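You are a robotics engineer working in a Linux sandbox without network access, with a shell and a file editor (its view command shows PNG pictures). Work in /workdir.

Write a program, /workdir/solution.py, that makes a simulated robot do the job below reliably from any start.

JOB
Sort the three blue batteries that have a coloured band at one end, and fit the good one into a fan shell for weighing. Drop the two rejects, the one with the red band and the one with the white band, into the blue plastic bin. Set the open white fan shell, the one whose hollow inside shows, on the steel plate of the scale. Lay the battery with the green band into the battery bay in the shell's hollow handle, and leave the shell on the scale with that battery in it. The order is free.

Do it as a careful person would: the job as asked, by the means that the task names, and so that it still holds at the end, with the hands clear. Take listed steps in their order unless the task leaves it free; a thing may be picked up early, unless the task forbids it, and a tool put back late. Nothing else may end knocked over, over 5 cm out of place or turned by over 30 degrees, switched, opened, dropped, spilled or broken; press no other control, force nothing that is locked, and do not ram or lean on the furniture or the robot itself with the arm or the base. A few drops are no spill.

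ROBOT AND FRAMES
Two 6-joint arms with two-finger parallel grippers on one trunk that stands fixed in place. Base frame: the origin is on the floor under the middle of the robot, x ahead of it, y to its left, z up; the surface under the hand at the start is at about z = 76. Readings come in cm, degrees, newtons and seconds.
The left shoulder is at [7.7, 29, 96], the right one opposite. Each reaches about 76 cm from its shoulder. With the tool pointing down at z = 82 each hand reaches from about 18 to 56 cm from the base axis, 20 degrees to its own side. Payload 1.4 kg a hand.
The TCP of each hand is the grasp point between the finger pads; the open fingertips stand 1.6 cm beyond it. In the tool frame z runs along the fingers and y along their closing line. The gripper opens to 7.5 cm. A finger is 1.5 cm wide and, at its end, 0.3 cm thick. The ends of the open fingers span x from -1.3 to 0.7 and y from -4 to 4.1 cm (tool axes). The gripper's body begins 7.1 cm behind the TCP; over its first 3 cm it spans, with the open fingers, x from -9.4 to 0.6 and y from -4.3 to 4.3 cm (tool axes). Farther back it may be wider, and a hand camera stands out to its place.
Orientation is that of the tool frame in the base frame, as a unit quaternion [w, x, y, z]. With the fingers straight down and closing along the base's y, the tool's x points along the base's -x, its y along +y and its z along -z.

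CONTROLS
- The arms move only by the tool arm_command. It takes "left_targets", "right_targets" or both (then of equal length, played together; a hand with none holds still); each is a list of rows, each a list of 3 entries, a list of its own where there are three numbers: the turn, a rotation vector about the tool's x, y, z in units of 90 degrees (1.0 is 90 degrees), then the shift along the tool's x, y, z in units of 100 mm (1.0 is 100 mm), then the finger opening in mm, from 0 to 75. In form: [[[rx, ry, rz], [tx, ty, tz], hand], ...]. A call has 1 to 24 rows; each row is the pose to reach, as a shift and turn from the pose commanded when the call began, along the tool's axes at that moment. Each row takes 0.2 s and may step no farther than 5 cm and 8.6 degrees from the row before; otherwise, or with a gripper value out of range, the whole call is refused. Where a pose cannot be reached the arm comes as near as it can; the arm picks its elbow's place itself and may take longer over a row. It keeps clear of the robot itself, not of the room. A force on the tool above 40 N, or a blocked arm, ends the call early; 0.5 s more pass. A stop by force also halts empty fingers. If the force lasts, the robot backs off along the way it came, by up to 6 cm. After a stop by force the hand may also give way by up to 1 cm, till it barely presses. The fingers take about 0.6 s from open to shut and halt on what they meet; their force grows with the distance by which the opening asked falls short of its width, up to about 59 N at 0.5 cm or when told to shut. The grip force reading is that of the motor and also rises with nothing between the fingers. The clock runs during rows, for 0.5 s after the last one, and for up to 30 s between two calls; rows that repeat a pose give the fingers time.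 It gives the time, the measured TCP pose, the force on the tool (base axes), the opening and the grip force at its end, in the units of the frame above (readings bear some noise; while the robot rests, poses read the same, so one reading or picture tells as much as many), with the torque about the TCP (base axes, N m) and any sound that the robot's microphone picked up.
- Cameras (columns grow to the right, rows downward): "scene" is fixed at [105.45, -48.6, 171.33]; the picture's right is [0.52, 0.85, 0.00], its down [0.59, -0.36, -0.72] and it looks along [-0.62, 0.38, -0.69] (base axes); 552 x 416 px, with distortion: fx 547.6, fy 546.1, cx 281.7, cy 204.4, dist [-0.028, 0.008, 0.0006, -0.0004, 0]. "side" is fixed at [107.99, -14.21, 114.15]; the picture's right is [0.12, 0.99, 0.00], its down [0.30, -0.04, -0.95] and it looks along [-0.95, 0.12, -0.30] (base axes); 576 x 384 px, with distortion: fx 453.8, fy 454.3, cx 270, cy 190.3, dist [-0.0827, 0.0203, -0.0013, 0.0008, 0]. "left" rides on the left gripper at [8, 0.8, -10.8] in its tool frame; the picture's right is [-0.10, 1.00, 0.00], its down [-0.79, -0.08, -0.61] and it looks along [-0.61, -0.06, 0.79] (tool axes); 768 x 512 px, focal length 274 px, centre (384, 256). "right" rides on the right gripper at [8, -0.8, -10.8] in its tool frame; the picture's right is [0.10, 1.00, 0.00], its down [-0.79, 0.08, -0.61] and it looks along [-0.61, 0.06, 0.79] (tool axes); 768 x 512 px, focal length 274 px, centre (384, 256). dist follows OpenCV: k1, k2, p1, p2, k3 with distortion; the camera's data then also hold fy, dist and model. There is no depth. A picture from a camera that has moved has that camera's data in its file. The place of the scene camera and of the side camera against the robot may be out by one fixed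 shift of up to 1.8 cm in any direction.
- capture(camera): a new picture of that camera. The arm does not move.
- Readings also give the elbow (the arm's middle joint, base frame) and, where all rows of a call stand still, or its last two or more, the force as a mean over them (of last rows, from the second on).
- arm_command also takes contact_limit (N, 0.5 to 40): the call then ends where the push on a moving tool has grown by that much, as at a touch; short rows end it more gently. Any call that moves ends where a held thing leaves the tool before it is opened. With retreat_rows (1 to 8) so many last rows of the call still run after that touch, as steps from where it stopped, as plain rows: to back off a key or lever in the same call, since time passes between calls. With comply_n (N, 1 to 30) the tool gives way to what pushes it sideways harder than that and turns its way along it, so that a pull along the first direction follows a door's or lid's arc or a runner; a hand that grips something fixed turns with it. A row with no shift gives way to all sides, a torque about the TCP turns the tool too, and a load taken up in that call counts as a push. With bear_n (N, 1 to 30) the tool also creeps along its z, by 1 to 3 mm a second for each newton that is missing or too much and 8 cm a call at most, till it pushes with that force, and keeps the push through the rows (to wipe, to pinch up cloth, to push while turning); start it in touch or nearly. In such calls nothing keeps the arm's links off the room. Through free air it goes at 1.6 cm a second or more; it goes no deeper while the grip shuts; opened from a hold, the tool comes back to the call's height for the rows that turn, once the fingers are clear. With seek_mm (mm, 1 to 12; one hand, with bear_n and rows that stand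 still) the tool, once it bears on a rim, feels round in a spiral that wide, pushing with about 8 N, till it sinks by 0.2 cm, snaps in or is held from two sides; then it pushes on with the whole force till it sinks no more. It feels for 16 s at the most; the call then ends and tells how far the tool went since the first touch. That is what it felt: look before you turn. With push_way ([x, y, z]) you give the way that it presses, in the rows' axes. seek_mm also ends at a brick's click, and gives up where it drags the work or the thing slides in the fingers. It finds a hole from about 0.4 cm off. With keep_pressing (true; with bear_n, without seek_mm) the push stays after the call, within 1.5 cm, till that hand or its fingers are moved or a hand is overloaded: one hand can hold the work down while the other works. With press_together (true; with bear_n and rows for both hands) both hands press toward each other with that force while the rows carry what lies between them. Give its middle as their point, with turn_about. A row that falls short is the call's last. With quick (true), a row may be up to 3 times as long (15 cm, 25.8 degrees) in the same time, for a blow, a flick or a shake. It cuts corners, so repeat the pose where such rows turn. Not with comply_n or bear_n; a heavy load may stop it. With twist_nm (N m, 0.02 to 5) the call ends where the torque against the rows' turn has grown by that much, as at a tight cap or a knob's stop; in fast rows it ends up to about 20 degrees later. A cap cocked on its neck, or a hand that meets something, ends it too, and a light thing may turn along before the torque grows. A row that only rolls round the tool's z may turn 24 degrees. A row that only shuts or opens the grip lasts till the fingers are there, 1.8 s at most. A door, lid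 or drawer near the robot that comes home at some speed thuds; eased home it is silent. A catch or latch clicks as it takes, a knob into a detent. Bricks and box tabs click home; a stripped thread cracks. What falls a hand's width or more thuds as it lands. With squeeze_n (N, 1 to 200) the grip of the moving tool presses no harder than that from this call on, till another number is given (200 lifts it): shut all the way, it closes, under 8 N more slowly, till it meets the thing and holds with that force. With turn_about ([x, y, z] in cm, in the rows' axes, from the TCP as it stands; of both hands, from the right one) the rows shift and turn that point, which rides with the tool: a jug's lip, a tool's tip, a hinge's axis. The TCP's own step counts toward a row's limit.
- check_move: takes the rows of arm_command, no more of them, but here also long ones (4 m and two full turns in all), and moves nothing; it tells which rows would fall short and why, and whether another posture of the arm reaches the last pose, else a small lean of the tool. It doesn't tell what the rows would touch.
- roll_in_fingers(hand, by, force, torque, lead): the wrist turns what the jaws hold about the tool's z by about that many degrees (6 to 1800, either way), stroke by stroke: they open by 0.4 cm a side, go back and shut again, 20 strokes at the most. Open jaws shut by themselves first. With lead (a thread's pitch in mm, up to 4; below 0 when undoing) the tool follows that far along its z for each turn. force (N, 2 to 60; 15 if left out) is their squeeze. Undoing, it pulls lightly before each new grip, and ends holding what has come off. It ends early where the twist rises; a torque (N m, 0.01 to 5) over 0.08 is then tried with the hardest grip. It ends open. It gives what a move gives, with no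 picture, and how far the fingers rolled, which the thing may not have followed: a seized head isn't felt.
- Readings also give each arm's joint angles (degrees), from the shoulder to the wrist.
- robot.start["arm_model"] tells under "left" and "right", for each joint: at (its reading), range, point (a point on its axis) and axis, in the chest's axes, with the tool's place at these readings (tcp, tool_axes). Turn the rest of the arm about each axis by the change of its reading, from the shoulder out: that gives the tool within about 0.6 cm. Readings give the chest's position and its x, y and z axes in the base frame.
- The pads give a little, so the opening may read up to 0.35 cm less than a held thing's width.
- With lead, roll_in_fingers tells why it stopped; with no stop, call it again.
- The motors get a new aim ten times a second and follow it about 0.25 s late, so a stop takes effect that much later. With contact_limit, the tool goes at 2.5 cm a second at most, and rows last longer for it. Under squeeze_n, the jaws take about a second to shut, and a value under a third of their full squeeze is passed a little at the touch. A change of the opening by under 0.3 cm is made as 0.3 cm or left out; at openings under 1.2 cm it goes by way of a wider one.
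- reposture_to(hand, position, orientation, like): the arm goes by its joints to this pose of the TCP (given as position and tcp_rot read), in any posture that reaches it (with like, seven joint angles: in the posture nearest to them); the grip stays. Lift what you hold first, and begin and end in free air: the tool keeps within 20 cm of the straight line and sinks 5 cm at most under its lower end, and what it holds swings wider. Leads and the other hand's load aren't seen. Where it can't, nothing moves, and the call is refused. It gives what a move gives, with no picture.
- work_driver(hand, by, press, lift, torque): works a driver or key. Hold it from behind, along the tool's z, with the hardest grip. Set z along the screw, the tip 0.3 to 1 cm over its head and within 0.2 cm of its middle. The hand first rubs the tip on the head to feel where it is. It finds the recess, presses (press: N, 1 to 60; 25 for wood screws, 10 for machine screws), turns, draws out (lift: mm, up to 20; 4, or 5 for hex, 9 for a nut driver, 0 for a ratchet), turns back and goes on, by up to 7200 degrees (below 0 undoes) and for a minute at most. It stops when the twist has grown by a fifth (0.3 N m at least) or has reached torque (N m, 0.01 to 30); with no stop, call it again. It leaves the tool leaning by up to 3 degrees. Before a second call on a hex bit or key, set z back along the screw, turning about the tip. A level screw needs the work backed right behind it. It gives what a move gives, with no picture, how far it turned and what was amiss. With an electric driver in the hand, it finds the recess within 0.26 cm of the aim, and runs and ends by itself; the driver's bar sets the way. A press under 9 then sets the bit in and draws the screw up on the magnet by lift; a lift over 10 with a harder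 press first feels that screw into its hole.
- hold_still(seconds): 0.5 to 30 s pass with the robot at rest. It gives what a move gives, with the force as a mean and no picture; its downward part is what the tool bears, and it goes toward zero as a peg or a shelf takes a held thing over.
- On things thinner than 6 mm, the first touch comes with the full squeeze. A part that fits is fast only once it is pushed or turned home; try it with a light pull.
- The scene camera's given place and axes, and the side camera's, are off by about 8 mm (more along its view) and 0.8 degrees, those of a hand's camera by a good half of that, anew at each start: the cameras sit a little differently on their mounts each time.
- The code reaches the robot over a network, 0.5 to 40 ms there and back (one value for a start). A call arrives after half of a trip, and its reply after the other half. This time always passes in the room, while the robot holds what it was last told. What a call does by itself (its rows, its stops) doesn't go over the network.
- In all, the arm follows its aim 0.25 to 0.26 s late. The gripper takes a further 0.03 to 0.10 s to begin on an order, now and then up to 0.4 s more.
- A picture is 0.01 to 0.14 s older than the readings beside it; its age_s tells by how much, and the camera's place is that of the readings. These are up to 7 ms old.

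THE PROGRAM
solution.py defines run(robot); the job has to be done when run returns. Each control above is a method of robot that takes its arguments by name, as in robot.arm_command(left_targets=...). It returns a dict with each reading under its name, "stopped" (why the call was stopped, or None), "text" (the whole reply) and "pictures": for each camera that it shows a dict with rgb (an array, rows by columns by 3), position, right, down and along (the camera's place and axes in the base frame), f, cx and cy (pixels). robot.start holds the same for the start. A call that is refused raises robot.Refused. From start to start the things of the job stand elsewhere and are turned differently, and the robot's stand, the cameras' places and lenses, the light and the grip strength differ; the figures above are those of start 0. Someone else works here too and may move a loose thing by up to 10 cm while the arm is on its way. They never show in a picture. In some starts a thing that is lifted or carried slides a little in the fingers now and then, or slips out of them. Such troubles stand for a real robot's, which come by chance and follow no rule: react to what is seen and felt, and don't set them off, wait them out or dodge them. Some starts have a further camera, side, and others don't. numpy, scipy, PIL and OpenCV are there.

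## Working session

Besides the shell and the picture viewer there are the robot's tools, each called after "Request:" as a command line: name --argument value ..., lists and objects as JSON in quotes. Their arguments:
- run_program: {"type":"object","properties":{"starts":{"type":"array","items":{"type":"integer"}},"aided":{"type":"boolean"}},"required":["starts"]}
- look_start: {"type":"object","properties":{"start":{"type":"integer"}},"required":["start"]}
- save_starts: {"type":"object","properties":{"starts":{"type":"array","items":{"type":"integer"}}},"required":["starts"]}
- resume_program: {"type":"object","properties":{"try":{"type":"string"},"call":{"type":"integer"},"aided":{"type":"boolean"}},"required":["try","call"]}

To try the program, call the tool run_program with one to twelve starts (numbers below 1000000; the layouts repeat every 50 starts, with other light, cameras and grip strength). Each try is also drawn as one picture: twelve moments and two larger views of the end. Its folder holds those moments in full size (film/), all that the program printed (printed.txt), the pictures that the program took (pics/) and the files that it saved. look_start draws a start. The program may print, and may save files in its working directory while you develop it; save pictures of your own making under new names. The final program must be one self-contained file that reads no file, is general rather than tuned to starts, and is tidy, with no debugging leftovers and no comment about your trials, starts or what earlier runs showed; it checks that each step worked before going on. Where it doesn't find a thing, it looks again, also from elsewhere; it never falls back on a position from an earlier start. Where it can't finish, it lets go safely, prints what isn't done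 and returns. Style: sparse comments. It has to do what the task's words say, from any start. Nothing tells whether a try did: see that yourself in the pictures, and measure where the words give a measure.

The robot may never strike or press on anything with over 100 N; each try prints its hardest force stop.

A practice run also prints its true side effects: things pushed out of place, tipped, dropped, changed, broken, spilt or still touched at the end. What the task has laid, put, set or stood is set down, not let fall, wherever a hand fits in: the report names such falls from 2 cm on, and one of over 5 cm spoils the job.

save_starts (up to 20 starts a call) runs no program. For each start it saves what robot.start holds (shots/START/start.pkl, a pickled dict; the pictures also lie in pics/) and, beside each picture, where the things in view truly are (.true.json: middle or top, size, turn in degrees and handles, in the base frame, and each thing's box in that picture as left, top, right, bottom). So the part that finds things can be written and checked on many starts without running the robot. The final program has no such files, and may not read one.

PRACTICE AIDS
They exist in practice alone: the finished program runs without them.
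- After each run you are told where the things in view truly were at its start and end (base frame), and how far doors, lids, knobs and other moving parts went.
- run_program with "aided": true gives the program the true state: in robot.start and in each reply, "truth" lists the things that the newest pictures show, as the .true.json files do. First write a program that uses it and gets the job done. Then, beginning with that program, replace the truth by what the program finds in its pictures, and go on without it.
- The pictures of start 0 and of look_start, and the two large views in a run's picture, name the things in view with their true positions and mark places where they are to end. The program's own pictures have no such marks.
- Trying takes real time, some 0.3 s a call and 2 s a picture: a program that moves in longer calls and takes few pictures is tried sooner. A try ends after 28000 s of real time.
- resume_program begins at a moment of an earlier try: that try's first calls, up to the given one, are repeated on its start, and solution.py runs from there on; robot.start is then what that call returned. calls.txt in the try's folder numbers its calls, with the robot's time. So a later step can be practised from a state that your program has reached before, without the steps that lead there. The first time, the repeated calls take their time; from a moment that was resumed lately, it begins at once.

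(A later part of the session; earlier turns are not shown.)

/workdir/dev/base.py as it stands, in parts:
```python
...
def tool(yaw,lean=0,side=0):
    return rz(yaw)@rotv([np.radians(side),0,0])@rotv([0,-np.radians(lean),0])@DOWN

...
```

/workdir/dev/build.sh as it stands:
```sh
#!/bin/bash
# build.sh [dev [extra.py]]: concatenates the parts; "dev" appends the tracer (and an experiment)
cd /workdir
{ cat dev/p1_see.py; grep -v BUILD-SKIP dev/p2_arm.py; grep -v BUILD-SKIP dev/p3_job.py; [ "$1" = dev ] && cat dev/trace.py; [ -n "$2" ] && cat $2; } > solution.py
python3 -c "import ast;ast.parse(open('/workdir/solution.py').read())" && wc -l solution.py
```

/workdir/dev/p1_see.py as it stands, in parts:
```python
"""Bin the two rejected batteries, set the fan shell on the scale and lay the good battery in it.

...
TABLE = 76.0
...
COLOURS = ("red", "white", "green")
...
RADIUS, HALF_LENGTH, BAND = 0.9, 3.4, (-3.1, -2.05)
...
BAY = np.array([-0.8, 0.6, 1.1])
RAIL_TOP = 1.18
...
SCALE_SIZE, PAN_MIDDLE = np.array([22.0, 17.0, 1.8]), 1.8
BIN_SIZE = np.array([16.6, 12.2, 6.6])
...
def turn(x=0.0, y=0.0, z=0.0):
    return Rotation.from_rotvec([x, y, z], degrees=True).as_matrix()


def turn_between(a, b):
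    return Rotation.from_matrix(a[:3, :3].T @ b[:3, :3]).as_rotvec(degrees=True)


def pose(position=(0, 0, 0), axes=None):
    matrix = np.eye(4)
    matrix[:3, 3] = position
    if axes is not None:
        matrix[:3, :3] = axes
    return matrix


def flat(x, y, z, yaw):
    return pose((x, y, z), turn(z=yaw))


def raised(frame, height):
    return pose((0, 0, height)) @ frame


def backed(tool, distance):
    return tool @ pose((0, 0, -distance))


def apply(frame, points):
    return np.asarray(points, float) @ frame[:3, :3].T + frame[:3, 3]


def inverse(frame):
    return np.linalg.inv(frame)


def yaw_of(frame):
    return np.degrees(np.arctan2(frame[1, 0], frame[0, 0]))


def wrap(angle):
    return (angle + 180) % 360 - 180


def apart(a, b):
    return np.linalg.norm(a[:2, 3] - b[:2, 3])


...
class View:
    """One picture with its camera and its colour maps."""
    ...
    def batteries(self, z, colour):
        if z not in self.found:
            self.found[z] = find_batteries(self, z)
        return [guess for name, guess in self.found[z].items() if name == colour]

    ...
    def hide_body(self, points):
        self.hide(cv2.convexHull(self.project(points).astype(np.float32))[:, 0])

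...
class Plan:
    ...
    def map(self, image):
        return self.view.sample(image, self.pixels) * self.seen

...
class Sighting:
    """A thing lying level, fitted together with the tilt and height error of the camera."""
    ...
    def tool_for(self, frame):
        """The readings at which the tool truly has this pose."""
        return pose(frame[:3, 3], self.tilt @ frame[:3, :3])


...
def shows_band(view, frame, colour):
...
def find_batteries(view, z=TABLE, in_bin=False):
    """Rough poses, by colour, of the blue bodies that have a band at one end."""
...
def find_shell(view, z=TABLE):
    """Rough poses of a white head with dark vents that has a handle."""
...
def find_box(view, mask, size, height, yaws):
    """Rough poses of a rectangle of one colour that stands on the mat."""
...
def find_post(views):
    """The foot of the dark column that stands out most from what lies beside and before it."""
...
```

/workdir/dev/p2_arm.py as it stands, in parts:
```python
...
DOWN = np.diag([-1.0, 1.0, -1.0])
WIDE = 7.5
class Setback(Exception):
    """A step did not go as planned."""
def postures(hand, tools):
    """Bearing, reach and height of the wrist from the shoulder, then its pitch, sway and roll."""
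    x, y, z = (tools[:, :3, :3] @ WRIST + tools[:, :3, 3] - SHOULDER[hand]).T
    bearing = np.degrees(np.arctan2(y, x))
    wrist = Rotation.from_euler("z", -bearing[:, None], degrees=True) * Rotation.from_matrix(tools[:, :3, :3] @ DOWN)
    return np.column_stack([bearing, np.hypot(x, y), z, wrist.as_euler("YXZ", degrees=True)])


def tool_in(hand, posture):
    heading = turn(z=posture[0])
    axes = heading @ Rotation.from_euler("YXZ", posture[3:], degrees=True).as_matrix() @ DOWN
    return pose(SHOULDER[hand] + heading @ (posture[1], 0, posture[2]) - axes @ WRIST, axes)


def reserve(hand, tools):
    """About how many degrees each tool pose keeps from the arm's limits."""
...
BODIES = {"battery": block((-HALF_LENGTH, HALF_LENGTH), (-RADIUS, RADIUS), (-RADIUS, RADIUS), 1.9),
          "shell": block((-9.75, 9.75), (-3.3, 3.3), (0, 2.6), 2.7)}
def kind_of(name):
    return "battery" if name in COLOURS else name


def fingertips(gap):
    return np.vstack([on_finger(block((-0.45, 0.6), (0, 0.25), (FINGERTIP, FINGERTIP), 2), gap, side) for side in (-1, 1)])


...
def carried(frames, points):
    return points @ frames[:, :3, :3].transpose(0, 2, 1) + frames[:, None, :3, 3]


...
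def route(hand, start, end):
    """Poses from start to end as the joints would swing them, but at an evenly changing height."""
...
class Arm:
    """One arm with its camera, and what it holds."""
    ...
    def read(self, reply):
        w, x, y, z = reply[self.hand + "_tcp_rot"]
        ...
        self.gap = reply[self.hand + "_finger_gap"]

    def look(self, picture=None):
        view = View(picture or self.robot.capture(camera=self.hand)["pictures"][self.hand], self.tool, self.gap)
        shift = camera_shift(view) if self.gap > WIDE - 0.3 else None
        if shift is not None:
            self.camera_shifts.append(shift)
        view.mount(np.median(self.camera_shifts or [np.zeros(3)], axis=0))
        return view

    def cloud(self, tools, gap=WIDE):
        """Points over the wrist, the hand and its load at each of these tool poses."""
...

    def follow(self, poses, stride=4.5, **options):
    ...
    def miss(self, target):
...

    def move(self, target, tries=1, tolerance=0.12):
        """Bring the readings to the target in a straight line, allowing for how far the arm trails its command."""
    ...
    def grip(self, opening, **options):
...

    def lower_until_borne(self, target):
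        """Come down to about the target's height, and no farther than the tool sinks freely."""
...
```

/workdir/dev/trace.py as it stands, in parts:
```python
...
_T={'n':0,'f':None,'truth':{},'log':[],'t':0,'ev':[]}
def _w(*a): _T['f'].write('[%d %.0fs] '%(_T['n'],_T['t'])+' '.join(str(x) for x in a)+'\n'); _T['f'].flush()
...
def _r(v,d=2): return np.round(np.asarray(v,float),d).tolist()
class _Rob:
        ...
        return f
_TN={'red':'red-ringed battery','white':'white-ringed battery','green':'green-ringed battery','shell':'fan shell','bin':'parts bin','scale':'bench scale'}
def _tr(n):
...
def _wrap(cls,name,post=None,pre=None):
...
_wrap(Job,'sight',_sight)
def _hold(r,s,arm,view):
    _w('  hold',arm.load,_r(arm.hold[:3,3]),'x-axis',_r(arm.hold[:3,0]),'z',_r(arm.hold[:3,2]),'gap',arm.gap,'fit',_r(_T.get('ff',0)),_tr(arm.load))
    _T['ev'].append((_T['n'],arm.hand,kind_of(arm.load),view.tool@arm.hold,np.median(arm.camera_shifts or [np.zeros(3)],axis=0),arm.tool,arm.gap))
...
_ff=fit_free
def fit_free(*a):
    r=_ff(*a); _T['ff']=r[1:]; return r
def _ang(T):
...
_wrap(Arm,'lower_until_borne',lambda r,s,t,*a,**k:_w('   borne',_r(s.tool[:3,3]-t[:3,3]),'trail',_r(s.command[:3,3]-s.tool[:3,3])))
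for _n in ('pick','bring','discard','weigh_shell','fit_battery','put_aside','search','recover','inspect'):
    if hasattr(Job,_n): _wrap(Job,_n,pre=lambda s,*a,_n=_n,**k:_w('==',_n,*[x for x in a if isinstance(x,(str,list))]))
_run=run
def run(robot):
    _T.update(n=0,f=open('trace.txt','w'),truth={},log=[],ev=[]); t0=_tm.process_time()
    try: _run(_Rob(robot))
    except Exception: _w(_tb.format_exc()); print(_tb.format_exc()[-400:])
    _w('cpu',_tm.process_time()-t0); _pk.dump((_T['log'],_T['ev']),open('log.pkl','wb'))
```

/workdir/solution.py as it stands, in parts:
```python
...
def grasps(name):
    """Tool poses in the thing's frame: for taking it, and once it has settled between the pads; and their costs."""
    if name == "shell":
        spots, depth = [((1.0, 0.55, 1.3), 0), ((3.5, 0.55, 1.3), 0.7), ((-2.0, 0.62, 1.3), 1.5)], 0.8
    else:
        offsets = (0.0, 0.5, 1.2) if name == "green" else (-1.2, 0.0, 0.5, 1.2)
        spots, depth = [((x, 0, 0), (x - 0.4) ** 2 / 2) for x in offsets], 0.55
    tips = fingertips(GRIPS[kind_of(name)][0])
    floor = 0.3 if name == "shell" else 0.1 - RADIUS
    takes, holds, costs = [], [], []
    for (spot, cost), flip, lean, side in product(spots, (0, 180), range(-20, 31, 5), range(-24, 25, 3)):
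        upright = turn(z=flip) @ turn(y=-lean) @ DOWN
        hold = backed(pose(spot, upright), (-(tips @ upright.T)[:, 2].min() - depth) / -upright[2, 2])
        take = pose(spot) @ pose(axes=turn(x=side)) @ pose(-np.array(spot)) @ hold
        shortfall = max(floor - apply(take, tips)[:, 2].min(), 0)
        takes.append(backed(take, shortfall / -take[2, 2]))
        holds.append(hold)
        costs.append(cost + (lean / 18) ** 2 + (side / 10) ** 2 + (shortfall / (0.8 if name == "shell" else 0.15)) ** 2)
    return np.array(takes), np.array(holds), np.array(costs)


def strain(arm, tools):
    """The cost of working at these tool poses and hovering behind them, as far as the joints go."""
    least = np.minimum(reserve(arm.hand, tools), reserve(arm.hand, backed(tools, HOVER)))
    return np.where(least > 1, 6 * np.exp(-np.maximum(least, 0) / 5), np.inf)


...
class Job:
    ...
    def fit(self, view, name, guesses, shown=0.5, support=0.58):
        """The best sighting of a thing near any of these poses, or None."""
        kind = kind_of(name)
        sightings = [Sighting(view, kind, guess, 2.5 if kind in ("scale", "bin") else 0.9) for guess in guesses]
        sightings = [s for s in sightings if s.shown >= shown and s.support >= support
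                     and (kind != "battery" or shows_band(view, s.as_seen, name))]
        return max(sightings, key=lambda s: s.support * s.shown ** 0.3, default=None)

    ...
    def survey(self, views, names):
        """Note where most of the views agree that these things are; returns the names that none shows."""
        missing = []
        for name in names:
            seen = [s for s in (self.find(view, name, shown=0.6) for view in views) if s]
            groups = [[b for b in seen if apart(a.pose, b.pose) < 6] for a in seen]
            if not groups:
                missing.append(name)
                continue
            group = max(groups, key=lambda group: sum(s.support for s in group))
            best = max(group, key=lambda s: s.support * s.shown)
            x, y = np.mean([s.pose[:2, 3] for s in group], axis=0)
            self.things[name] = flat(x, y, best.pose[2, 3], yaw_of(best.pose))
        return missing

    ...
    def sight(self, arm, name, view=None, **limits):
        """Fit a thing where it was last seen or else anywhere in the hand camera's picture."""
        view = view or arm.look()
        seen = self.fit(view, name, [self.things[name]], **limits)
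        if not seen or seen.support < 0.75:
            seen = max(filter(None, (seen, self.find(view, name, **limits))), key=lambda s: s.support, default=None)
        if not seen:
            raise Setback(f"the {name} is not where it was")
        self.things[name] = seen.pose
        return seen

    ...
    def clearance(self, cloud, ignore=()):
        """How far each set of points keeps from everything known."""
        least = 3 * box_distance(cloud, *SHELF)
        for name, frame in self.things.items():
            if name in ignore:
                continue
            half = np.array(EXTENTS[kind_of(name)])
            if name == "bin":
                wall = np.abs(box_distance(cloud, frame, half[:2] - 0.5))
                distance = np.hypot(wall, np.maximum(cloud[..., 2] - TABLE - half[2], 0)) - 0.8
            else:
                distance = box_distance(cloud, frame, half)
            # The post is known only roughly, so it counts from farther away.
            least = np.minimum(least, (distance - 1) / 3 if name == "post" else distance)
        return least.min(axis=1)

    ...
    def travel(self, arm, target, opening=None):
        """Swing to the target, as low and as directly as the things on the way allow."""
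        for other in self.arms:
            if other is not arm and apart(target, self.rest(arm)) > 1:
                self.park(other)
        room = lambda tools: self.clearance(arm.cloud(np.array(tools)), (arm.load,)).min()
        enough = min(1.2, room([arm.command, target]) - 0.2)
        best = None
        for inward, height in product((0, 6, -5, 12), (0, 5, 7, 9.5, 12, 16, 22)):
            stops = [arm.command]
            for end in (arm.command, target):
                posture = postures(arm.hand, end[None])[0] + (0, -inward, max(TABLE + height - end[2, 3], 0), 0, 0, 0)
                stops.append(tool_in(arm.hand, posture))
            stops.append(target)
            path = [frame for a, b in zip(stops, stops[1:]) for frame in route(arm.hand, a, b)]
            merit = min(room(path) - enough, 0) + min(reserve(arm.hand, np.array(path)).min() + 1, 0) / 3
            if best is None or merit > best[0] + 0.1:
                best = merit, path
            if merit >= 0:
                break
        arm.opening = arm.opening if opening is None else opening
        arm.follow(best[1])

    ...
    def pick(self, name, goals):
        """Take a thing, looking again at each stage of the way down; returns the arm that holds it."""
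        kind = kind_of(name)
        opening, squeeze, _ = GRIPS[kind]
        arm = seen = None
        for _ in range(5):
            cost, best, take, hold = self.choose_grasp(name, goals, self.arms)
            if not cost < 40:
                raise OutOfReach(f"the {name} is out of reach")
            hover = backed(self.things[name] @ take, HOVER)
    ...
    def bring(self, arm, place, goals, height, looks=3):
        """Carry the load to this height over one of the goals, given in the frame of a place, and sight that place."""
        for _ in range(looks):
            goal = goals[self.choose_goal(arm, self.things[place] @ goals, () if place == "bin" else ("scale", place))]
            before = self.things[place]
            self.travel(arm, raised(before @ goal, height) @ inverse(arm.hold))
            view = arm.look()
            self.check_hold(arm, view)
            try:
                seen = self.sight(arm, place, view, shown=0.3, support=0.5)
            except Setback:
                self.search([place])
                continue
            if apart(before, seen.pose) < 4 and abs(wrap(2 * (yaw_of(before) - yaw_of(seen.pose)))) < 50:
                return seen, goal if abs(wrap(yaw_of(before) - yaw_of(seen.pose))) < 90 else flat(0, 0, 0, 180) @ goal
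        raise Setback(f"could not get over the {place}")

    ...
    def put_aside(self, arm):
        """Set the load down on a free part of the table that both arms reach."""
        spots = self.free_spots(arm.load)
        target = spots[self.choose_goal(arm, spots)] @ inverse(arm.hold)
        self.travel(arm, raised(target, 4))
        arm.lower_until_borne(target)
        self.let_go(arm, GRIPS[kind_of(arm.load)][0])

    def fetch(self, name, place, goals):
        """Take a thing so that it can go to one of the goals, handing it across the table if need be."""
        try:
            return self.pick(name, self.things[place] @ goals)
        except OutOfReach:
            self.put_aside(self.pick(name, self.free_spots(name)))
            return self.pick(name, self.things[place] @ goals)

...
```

View /workdir/dev/a.png

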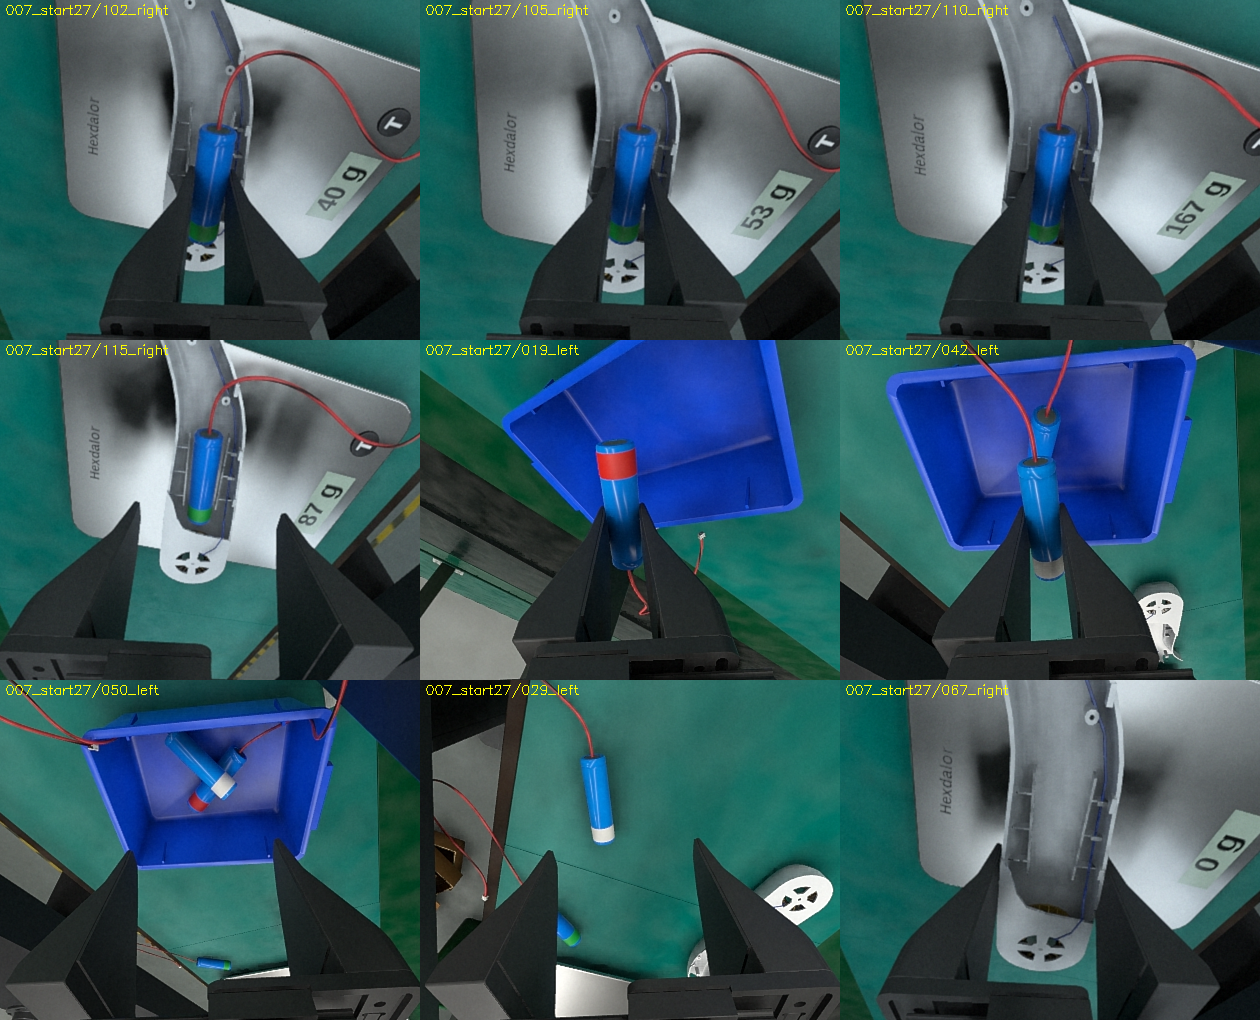

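```bash
cd /workdir/dev; cp p3_job.py p3_job_v1.bak; cat > p3_job.py <<'EOF'
from p2_arm import *  # BUILD-SKIP


HOVER = 9.0
SHELF = (pose((3, 0, 89)), np.array([13.0, 40.0, 3.0]))
SEAT = flat(*BAY, 180)

# Half sizes about each thing's origin; the shell, the scale and the bin have theirs on the underside.
EXTENTS = {"battery": (HALF_LENGTH, RADIUS, RADIUS), "shell": (9.75, 3.3, 2.6), "scale": (11.0, 8.5, 1.8),
           "bin": (8.0, 6.2, 6.6), "post": (2.5, 2.5, 100.0)}

# For each kind: the fingers' opening before the grasp, the squeeze, and the range of gaps of a sound hold.
GRIPS = {"battery": (3.5, 25, (1.45, 2.05)), "shell": (WIDE, 15, (4.0, 6.0))}

LABELS = {"shell": "fan shell", **{colour: f"{colour}-banded battery" for colour in COLOURS}}
STEPS = {"red": "in the bin", "white": "in the bin", "shell": "on the scale", "green": "in the battery bay"}


class OutOfReach(Setback):
    """No arm can both take a thing and put it where it belongs."""


def label(name):
    return LABELS.get(name, name)


def box_distance(points, frame, half):
    excess = np.abs(apply(inverse(frame), points))[..., :len(half)] - half
    return np.linalg.norm(np.maximum(excess, 0), axis=-1) + np.minimum(excess.max(axis=-1), 0)


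def grasps(name):
    """Tool poses in the thing's frame: for taking it, and once it has settled between the pads; and their costs."""
    if name == "shell":
        spots, depth = [((1.0, 0.55, 1.3), 0), ((3.5, 0.55, 1.3), 0.7), ((-2.0, 0.62, 1.3), 1.5)], 0.8
    else:
        offsets, depth = ((0.0, 0.5, 1.2), 0.55) if name == "green" else ((-1.2, 0.0, 0.5, 1.2), 0.7)
        spots = [((x, 0, 0), (x - 0.4) ** 2 / 2) for x in offsets]
    tips = fingertips(GRIPS[kind_of(name)][0])
    floor = 0.3 if name == "shell" else 0.1 - RADIUS
    takes, holds, costs = [], [], []
    for (spot, cost), flip, lean, side in product(spots, (0, 180), range(-20, 31, 5), range(-24, 25, 3)):
        upright = turn(z=flip) @ turn(y=-lean) @ DOWN
        hold = backed(pose(spot, upright), (-(tips @ upright.T)[:, 2].min() - depth) / -upright[2, 2])
        take = pose(spot) @ pose(axes=turn(x=side)) @ pose(-np.array(spot)) @ hold
        shortfall = max(floor - apply(take, tips)[:, 2].min(), 0)
        takes.append(backed(take, shortfall / -take[2, 2]))
        holds.append(hold)
        costs.append(cost + (lean / 18) ** 2 + (side / 10) ** 2 + (shortfall / (0.8 if name == "shell" else 0.15)) ** 2)
    return np.array(takes), np.array(holds), np.array(costs)


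def strain(arm, tools):
    """The cost of working at these tool poses and hovering behind them, as far as the joints go."""
    least = np.minimum(reserve(arm.hand, tools), reserve(arm.hand, backed(tools, HOVER)))
    return np.where(least > 1, 6 * np.exp(-np.maximum(least, 0) / 5), np.inf)


def tilted(tools):
    return (np.degrees(np.arccos(np.clip(-tools[:, 2, 2], -1, 1))) / 25) ** 2


class Job:
    def __init__(self, robot):
        self.robot = robot
        self.arms = [Arm(robot, "left"), Arm(robot, "right")]
        self.things = {}
        self.done = set()
        self.begun, self.failed = [], []

    # Finding things

    def over(self, name, frame, margin=0.0):
        return name in self.things and box_distance(frame[:3, 3], self.things[name], EXTENTS[name][:2]) < margin

    def guesses(self, view, name):
        if name == "scale":
            return find_box(view, "grey", SCALE_SIZE, SCALE_SIZE[2], np.arange(-40, 41, 5))
        if name == "bin":
            return [guess @ flat(0, 0, 0, yaw) for guess in find_box(view, "bin", BIN_SIZE, 4, np.arange(0, 180, 10))
                    for yaw in (0, 45, 90, 135)]
        at = lambda z: find_shell(view, z) if name == "shell" else view.batteries(z, name)
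        return ([guess for guess in at(TABLE) if not self.over("scale", guess, -1.5) and not self.over("bin", guess)]
                + [guess for guess in at(TABLE + SCALE_SIZE[2]) if self.over("scale", guess, 1.5)])

    def fit(self, view, name, guesses, shown=0.5, support=0.58):
        """The best sighting of a thing near any of these poses, or None."""
        kind = kind_of(name)
        sightings = [Sighting(view, kind, guess, 2.5 if kind in ("scale", "bin") else 0.9) for guess in guesses]
        sightings = [s for s in sightings if s.shown >= shown and s.support >= support
                     and (kind != "battery" or shows_band(view, s.as_seen, name))]
        return max(sightings, key=lambda s: s.support * s.shown ** 0.3, default=None)

    def find(self, view, name, **limits):
        return self.fit(view, name, self.guesses(view, name), **limits)

    def survey(self, views, names):
        """Note where most of the views agree that these things are; returns the names that none shows."""
        missing = []
        for name in names:
            seen = [s for s in (self.find(view, name, shown=0.6) for view in views) if s]
            groups = [[b for b in seen if apart(a.pose, b.pose) < 6] for a in seen]
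            if not groups:
                missing.append(name)
                continue
            group = max(groups, key=lambda group: sum(s.support for s in group))
            best = max(group, key=lambda s: s.support * s.shown)
            x, y = np.mean([s.pose[:2, 3] for s in group], axis=0)
            self.things[name] = flat(x, y, best.pose[2, 3], yaw_of(best.pose))
        return missing

    def fixed_views(self, pictures=None):
        cameras = [name for name in ("scene", "side") if name in self.robot.start["pictures"]]
        return [View((pictures or self.robot.capture(camera=name)["pictures"])[name]) for name in cameras]

    def overview(self):
        for arm in self.arms:
            self.park(arm)
        return self.fixed_views() + [arm.look() for arm in self.arms]

    def search(self, *names):
        """Look for those things that aren't known: with the arms out of the way, then from several places."""
        missing = [name for name in names if name not in self.things]
        missing = missing and self.survey(self.overview(), missing)
        for arm, (x, y, yaw) in product(self.arms, [(36, 24, 0), (42, 6, -40), (30, 6, -10), (28, 16, -110)]):
            if missing:
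                side = 1 if arm.hand == "left" else -1
                self.make_way(arm)
                self.travel(arm, pose((x, side * y, TABLE + 18), turn(z=side * yaw) @ DOWN), WIDE)
                view = arm.look()
                missing = self.survey([view], missing)
                self.done.update(name for name in missing if self.binned(view, name))
                missing = [name for name in missing if name not in self.done]
        if missing:
            raise Setback("could not find the " + " or the ".join(map(label, missing)))

    def sight(self, arm, name, view=None, **limits):
        """Fit a thing where it was last seen or else anywhere in the hand camera's picture."""
        view = view or arm.look()
        seen = self.fit(view, name, [self.things[name]], **limits)
        if not seen or seen.support < 0.75:
            seen = max(filter(None, (seen, self.find(view, name, **limits))), key=lambda s: s.support, default=None)
        if not seen:
            del self.things[name]
            raise Setback(f"the {label(name)} is not where it was")
        self.things[name] = seen.pose
        return seen

    def note_neighbours(self, view, name):
        for other in list(self.things):
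            if other not in (name, "post") and apart(self.things[other], view.tool) < 25:
                seen = self.find(view, other, shown=0.65, support=0.7)
                if seen and apart(seen.pose, view.tool) < 22:
                    self.things[other] = seen.pose

    def binned(self, view, name):
        found = find_batteries(view, TABLE + 0.8, in_bin=True) if STEPS.get(name) == STEPS["red"] else {}
        return name in found and self.over("bin", found[name])

    def on_plate(self, shell):
        return apart(self.things["scale"] @ pose((PAN_MIDDLE, 0, 0)), shell) < 3.5

    # Keeping clear

    def clearance(self, cloud, ignore=()):
        """How far each set of points keeps from everything known."""
        least = 3 * box_distance(cloud, *SHELF)
        for name, frame in self.things.items():
            if name in ignore:
                continue
            half = np.array(EXTENTS[kind_of(name)])
            if name == "bin":
                wall = np.abs(box_distance(cloud, frame, half[:2] - 0.5))
                distance = np.hypot(wall, np.maximum(cloud[..., 2] - TABLE - half[2], 0)) - 0.8
            else:
                distance = box_distance(cloud, frame, half)
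            # The post is known only roughly, so it counts from farther away.
            least = np.minimum(least, (distance - 1) / 3 if name == "post" else distance)
        return least.min(axis=1)

    def crowding(self, arm, tools, ignore, gap=WIDE):
        least = np.minimum(*(self.clearance(arm.cloud(backed(tools, back), gap), ignore) for back in (0, 5)))
        return 8 * np.exp(-least / 0.6)

    def likeness_to_failures(self, arm, tools):
        return sum(2 * np.exp(-np.linalg.norm(tools - tool, axis=(1, 2)) / 2) for hand, tool in self.failed if hand == arm.hand)

    def travel(self, arm, target, opening=None):
        """Swing to the target, as low and as directly as the things on the way allow."""
        room = lambda tools: self.clearance(arm.cloud(tools), (arm.load,))
        ends = np.array([arm.command, target])
        room_at_ends, best = room(ends), None
        for inward, height in product((0, 6, -5, 12), (0, 5, 7, 9.5, 12, 16, 22)):
            stops = [tool_in(arm.hand, posture + (0, -inward, max(TABLE + height - end[2, 3], 0), 0, 0, 0))
                     for end, posture in zip(ends, postures(arm.hand, ends))]
            stops = [arm.command, *stops, target]
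            path = np.array([frame for a, b in zip(stops, stops[1:]) for frame in route(arm.hand, a, b)])
            from_ends = np.linalg.norm(path[:, None, :2, 3] - ends[:, :2, 3], axis=2)
            needed = np.minimum((room_at_ends - 0.2 + 0.15 * from_ends).min(axis=1), 1.2)
            merit = min((room(path) - needed).min(), 0) + min(reserve(arm.hand, path).min() + 1, 0) / 3
            if best is None or merit > best[0] + 0.1:
                best = merit, path
            if merit >= 0:
                break
        arm.opening = opening or arm.opening
        arm.follow(list(best[1]))

    def park(self, arm):
        side = 1 if arm.hand == "left" else -1
        rest = pose((29, 40 * side, TABLE + 24), turn(z=20 * side) @ DOWN)
        if arm.miss(rest) > 4:
            self.travel(arm, rest)

    def make_way(self, arm):
        self.park(self.arms[1 - self.arms.index(arm)])

    # Picking and placing

    def choose_grasp(self, name, goals):
        """The cost, the arm, the grasp and the hold with which a thing is best taken for one of the goals."""
        takes, holds, base = grasps(name)
        tools = self.things[name] @ takes
        ignore = (name, *(below for below in ("scale", "shell") if self.over(below, self.things[name])))
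        unique, index = np.unique(holds.round(4), axis=0, return_inverse=True)
        ends = (goals[None] @ unique[:, None]).reshape(-1, 4, 4)
        options = []
        for arm in self.arms:
            placing = (strain(arm, ends) + tilted(ends)).reshape(len(unique), -1).min(axis=1)[index.ravel()]
            costs = base + strain(arm, tools) + placing + self.likeness_to_failures(arm, tools)
            near = np.argsort(costs)[:400]
            costs = costs[near] + self.crowding(arm, tools[near], ignore, GRIPS[kind_of(name)][0])
            best = near[costs.argmin()]
            options.append((costs.min(), arm, takes[best], holds[best]))
        return min(options, key=lambda option: option[0])

    def choose_goal(self, arm, goals, ignore=()):
        """The index of the best goal for the load; earlier ones are preferred."""
        tools = goals @ inverse(arm.hold)
        costs = strain(arm, tools) + tilted(tools) + np.arange(len(goals)) / len(goals)
        costs += self.crowding(arm, tools, (arm.load, *ignore)) + self.likeness_to_failures(arm, tools)
        if not costs.min() < 40:
            raise Setback(f"the {label(arm.load)} cannot be put there with this grip")
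        return costs.argmin()

    def hover(self, name, goals):
        """Bring the better arm over a thing; returns it with the sighting, the grasp and the hold."""
        arm = seen = None
        for _ in range(5):
            cost, best, take, hold = self.choose_grasp(name, goals)
            if not cost < 40:
                raise OutOfReach(f"the {label(name)} is out of reach")
            above = backed(self.things[name] @ take, HOVER)
            if best is arm and apart(above, arm.tool) < 4 and np.linalg.norm(turn_between(above, arm.tool)) < 25:
                return arm, seen, take, hold
            arm = best
            self.make_way(arm)
            self.travel(arm, above, WIDE)
            view = arm.look()
            seen = self.sight(arm, name, view)
            self.note_neighbours(view, name)
        raise Setback(f"no steady approach to the {label(name)}")

    def pick(self, name, goals):
        """Take a thing, looking again at each stage of the way down; returns the arm that holds it."""
        arm, seen, take, hold = self.hover(name, goals)
        self.begun = [(arm.hand, seen.pose @ take)]
        arm.opening, squeeze, _ = GRIPS[kind_of(name)]
        for distance in (3.0, 0.3, 0, 0):
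            before = seen.pose
            arm.move(backed(seen.tool_for(seen.pose @ take), distance), tries=1 if distance > 1 else 2)
            seen = self.sight(arm, name, shown=0.4, support=0.5)
            if apart(before, seen.pose) > 2 or abs(wrap(yaw_of(before) - yaw_of(seen.pose))) > 15:
                raise Setback(f"the {label(name)} has moved")
            error = apply(inverse(seen.pose @ take), arm.tool[:3, 3])
            if (np.abs(error) < (0.5, 0.3, 0.15 if name == "green" else 0.25)).all():
                break
        if np.linalg.norm(error) > 0.9:
            raise Setback(f"the fingers did not get round the {label(name)}")
        arm.grip(0, squeeze_n=squeeze)
        self.check_gap(arm, name)
        arm.load, arm.hold = name, inverse(hold @ pose(error * (1, 0, 1)))
        arm.move(raised(arm.tool, 3.5), tries=2, tolerance=0.5)
        self.check_hold(arm, arm.look())
        self.begun = []
        return arm

    def check_gap(self, arm, name):
        low, high = GRIPS[kind_of(name)][2]
        if not low < arm.gap < high:
            raise Setback(f"the {label(name)} is not properly between the fingers")

    def check_hold(self, arm, view, measure=True):
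        """Measure how the load sits in the fingers, and blank it out of the view."""
        self.check_gap(arm, arm.load)
        kind = kind_of(arm.load)
        held = view.tool @ arm.hold
        if measure:
            spread = (0.8, 0.15, 0.4, 0.01, 6, 2) if kind == "battery" else (0.8, 0.3, 0.5, 6, 6, 5)
            frame, shown, support = fit_free(view, kind, [held], spread)
            if support < 0.7:
                slides = [held @ pose((x, 0, z), turn(y=pitch))
                          for x, z, pitch in product((-1.2, 0, 1.2), (-0.4, 0.2), (-12, 0, 12))]
                frame, shown, support = fit_free(view, kind, [frame] + slides, spread)
            if support < 0.45 or shown < 0.25:
                raise Setback(f"the {label(arm.load)} does not show in the fingers")
            held, arm.hold = frame, inverse(view.tool) @ frame
        view.hide_body(apply(held, BODIES[kind]))

    def let_go(self, arm, opening, lift=HOVER):
        laid = arm.tool @ arm.hold
        self.things[arm.load] = flat(*laid[:3, 3], yaw_of(laid))
        arm.load = None
        arm.grip(opening)
        arm.move(backed(arm.tool, lift))
        arm.grip(WIDE)

    def bring(self, arm, place, goals, height):
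        """Carry the load to this height over one of the goals, given in the frame of a place, and sight that place."""
        for _ in range(3):
            before = self.things[place]
            goal = goals[self.choose_goal(arm, before @ goals, () if place == "bin" else ("scale", place))]
            self.begun = [(arm.hand, before @ goal @ inverse(arm.hold))]
            self.travel(arm, raised(before @ goal, height) @ inverse(arm.hold))
            view = arm.look()
            self.check_hold(arm, view, measure=place != "bin")
            try:
                seen = self.sight(arm, place, view, shown=0.3, support=0.5)
            except Setback:
                if self.survey(self.fixed_views(), [place]):
                    raise
                continue
            swung = abs(wrap(yaw_of(before) - yaw_of(seen.pose)))
            if place == "bin" and swung > 90:
                swung, goal = 180 - swung, flat(0, 0, 0, 180) @ goal
            if apart(before, seen.pose) < 4 and swung < 25:
                return seen, goal
        raise Setback(f"could not get over the {label(place)}")

    def free_spots(self, name):
        z = TABLE if name == "shell" else TABLE + RADIUS
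        spots = np.array([flat(x, y, z, yaw) for x, y, yaw in product(range(30, 46, 3), range(-12, 13, 3), range(0, 360, 30))])
        room = self.clearance(carried(spots, BODIES[kind_of(name)]), (name,))
        order = np.argsort(np.abs(spots[:, 1, 3]) / 10 + np.abs(spots[:, 0, 3] - 36) / 10 - np.minimum(room, 4))
        return spots[order[:200]]

    def put_aside(self, arm):
        """Set the load down on a free part of the table that both arms reach."""
        spots = self.free_spots(arm.load)
        target = spots[self.choose_goal(arm, spots)] @ inverse(arm.hold)
        self.travel(arm, raised(target, 3))
        arm.lower_until_borne(target)
        self.let_go(arm, GRIPS[kind_of(arm.load)][0])

    def fetch(self, name, place, goals):
        """Take a thing so that it can go to one of the goals, handing it across the table if need be."""
        try:
            return self.pick(name, self.things[place] @ goals)
        except OutOfReach:
            self.put_aside(self.pick(name, self.free_spots(name)))
            return self.pick(name, self.things[place] @ goals)

    def recover(self):
        """Empty the hands and lift them clear."""
        reply = self.robot.hold_still(seconds=1)
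        for arm in self.arms:
            arm.read(reply)
            if arm.load and arm.gap < 0.8:
                del self.things[arm.load]
                arm.load = None
            if arm.load:
                self.put_aside(arm)
            arm.grip(min(max(arm.opening, arm.gap + 0.7), WIDE))
            if arm.tool[2, 3] < TABLE + HOVER + 2:
                arm.move(backed(arm.tool, TABLE + HOVER + 3 - arm.tool[2, 3]))
            arm.grip(WIDE)

    # The steps

    def discard(self, colour):
        self.search("bin", colour)
        if colour in self.done:
            return
        goals = np.array([pose((0, 0, 4.0), turn(z=yaw) @ turn(y=pitch) @ turn(x=roll))
                          for pitch, roll, yaw in product((0, -20, 20), (0, -22, 22), range(0, 360, 15))])
        arm = self.fetch(colour, "bin", goals)
        seen, goal = self.bring(arm, "bin", goals, 7)
        target = seen.pose @ goal @ inverse(arm.hold)
        arm.move(raised(target, 6))
        arm.move(target, tries=2, tolerance=0.6)
        self.let_go(arm, 3.5, 11)
        del self.things[colour]
        if not self.binned(arm.look(), colour) and not self.survey(self.overview(), [colour]):
            raise Setback(f"the {label(colour)} did not stay in the bin")

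    def weigh(self, shell):
        self.search("scale", shell)
        goals = np.array([flat(PAN_MIDDLE, 0, SCALE_SIZE[2], head + yaw)
                          for yaw in (10, 0, 20, -10, 30, -20) for head in (90, -90)])
        arm = self.fetch(shell, "scale", goals)
        seen, goal = self.bring(arm, "scale", goals, 2.0)
        arm.lower_until_borne(seen.tool_for(seen.pose @ goal @ inverse(arm.hold)))
        self.let_go(arm, WIDE)
        if not self.on_plate(self.sight(arm, shell, shown=0.4, support=0.45).pose):
            raise Setback("the fan shell is off the middle of the plate")

    def lay_in(self, colour):
        self.search("scale", "shell", colour)
        arm = self.fetch(colour, "shell", SEAT[None])
        seen, _ = self.bring(arm, "shell", SEAT[None], 3.2)
        for height in (1.2, 0.2, 0, 0, 0, None):
            # The battery may roll about its axis, so the pads are set level across the bay.
            across = arm.hold[:3, :3].T @ (0, 1, 0)
            arm.hold = arm.hold @ pose(axes=turn(x=np.degrees(np.arctan(across[2] / across[1]))))
            inside = SEAT @ inverse(arm.hold)
            inside = raised(inside, max(RAIL_TOP + 0.15 - apply(inside, fingertips(arm.gap))[:, 2].min(), 0.1))
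            error = apply(inverse(seen.pose), arm.tool[:3, 3]) - inside[:3, 3]
            if height is None or (np.abs(error) < (0.3, 0.17, 0.15)).all():
                break
            arm.move(seen.tool_for(seen.pose @ raised(inside, height)), tries=2, tolerance=0.08)
            view = arm.look()
            self.check_hold(arm, view)
            seen = self.sight(arm, "shell", view, shown=0.25, support=0.45)
        if (np.abs(error) > (0.8, 0.5, 0.8)).any():
            raise Setback(f"the {label(colour)} does not go down into the bay")
        self.let_go(arm, 2.4, 6)
        self.check_seat(arm, colour)

    def check_seat(self, arm, colour):
        view = arm.look()
        shell = self.sight(arm, "shell", view, shown=0.4, support=0.45)
        seat = shell.as_seen @ SEAT
        guesses = [seat @ pose((x, 0, z), turn(y=pitch)) for x, z, pitch in product((0, -1, 1), (0, 1), (0, -12))]
        frame, shown, support = fit_free(view, "battery", guesses, (1, 0.5, 0.5, 0.01, 6, 8))
        offset = inverse(seat) @ frame
        self.things[colour] = flat(*(shell.pose @ SEAT @ offset)[:3, 3], yaw_of(frame))
        if support < 0.5 or (np.abs(offset[:3, 3]) > (1.3, 0.6, 0.7)).any() or offset[0, 0] < np.cos(np.radians(14)):
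            raise Setback(f"the {label(colour)} does not lie in the bay")

    def inspect(self):
        """With the hands clear, reopen any step whose thing has left its place."""
        views = self.overview()
        missing = self.survey(views, ["red", "white"])
        self.done -= {"red", "white"}.difference(missing)
        if "shell" in self.done and not self.survey(views, ["shell"]) and not self.on_plate(self.things["shell"]):
            self.done.discard("shell")
        if "green" in self.done and not self.survey(views, ["green"]) and not self.over("shell", self.things["green"]):
            self.done.discard("green")

    def attempt(self, action, *arguments):
        try:
            action(*arguments)
            return True
        except (Setback, self.robot.Refused) as setback:
            print("setback:", setback)
            self.failed += self.begun
            return False
        finally:
            self.begun = []

    def work(self):
        pictures = self.robot.start["pictures"]
        views = self.fixed_views(pictures) + [arm.look(pictures[arm.hand]) for arm in self.arms]
        self.things["post"] = find_post(views)
        self.survey(views, ["scale", "bin", *STEPS])
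        actions = {"red": self.discard, "white": self.discard, "shell": self.weigh, "green": self.lay_in}
        for _ in range(3):
            for name, _ in product(STEPS, range(3)):
                if name in self.done or name == "green" and "shell" not in self.done:
                    continue
                if self.attempt(actions[name], name):
                    self.done.add(name)
                elif not any(self.attempt(self.recover) for _ in range(3)):
                    return
            if self.attempt(self.inspect) and self.done == set(STEPS):
                return


def run(robot):
    job = Job(robot)
    job.work()
    for name, place in STEPS.items():
        print(f"{'done' if name in job.done else 'NOT DONE'}: {label(name)} {place}")
EOF
python3 - <<'EOF'
s=open('trace.py').read()
s=s.replace("def _hold(r,s,arm,view):","def _hold(r,s,arm,view,measure=True):\n    if not measure: return")
s=s.replace("('pick','bring','discard','weigh_shell','fit_battery','put_aside','search','recover','inspect')","('bring','discard','weigh','lay_in','put_aside','overview','recover','inspect')")
s=s.replace("_run=run\n","""_wrap(Job,'binned',lambda r,s,v,n:_w('  binned',n,r,_tr(n)))
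_cs=Job.check_seat
def _seat(s,arm,c):
    try: _cs(s,arm,c)
    finally:
        if 'shell' in s.things:
            o=inverse(s.things['shell']@SEAT)@_T['fr']; _w('  seat',_r(o[:3,3]),'x',_r(o[:3,0]),'fit',_r(_T['ff']),_tr(c))
Job.check_seat=_seat
_run=run
""")
s=s.replace("r=_ff(*a); _T['ff']=r[1:]; return r","r=_ff(*a); _T['ff']=r[1:]; _T['fr']=r[0]; return r")
s=s.replace("""    try: _run(_Rob(robot))
    except Exception: _w(_tb.format_exc()); print(_tb.format_exc()[-400:])
""","""    rob=_Rob(robot)
    try: _run(rob)
    except Exception: _w(_tb.format_exc()); print(_tb.format_exc()[-400:])
    _T['truth0']={t['name']:t for t in robot.start.get('truth',[])}
    for n in _TN: _w('END',n,_tr(n))
""")
open('trace.py','w').write(s)
EOF
cd ..; sed -i 's/^    for name, place in STEPS.items():\n//' dev/p3_job.py; python3 - <<'EOF'
s=open('/workdir/dev/p3_job.py').read()
s=s.replace('''        print(f"{'done' if name in job.done else 'NOT DONE'}: {label(name)} {place}")''','''        if name not in job.done:
            print(f"not done: the {label(name)} is not {place}")''')
open('/workdir/dev/p3_job.py','w').write(s)
EOF
dev/build.sh dev
```

```text
1156 solution.py
```

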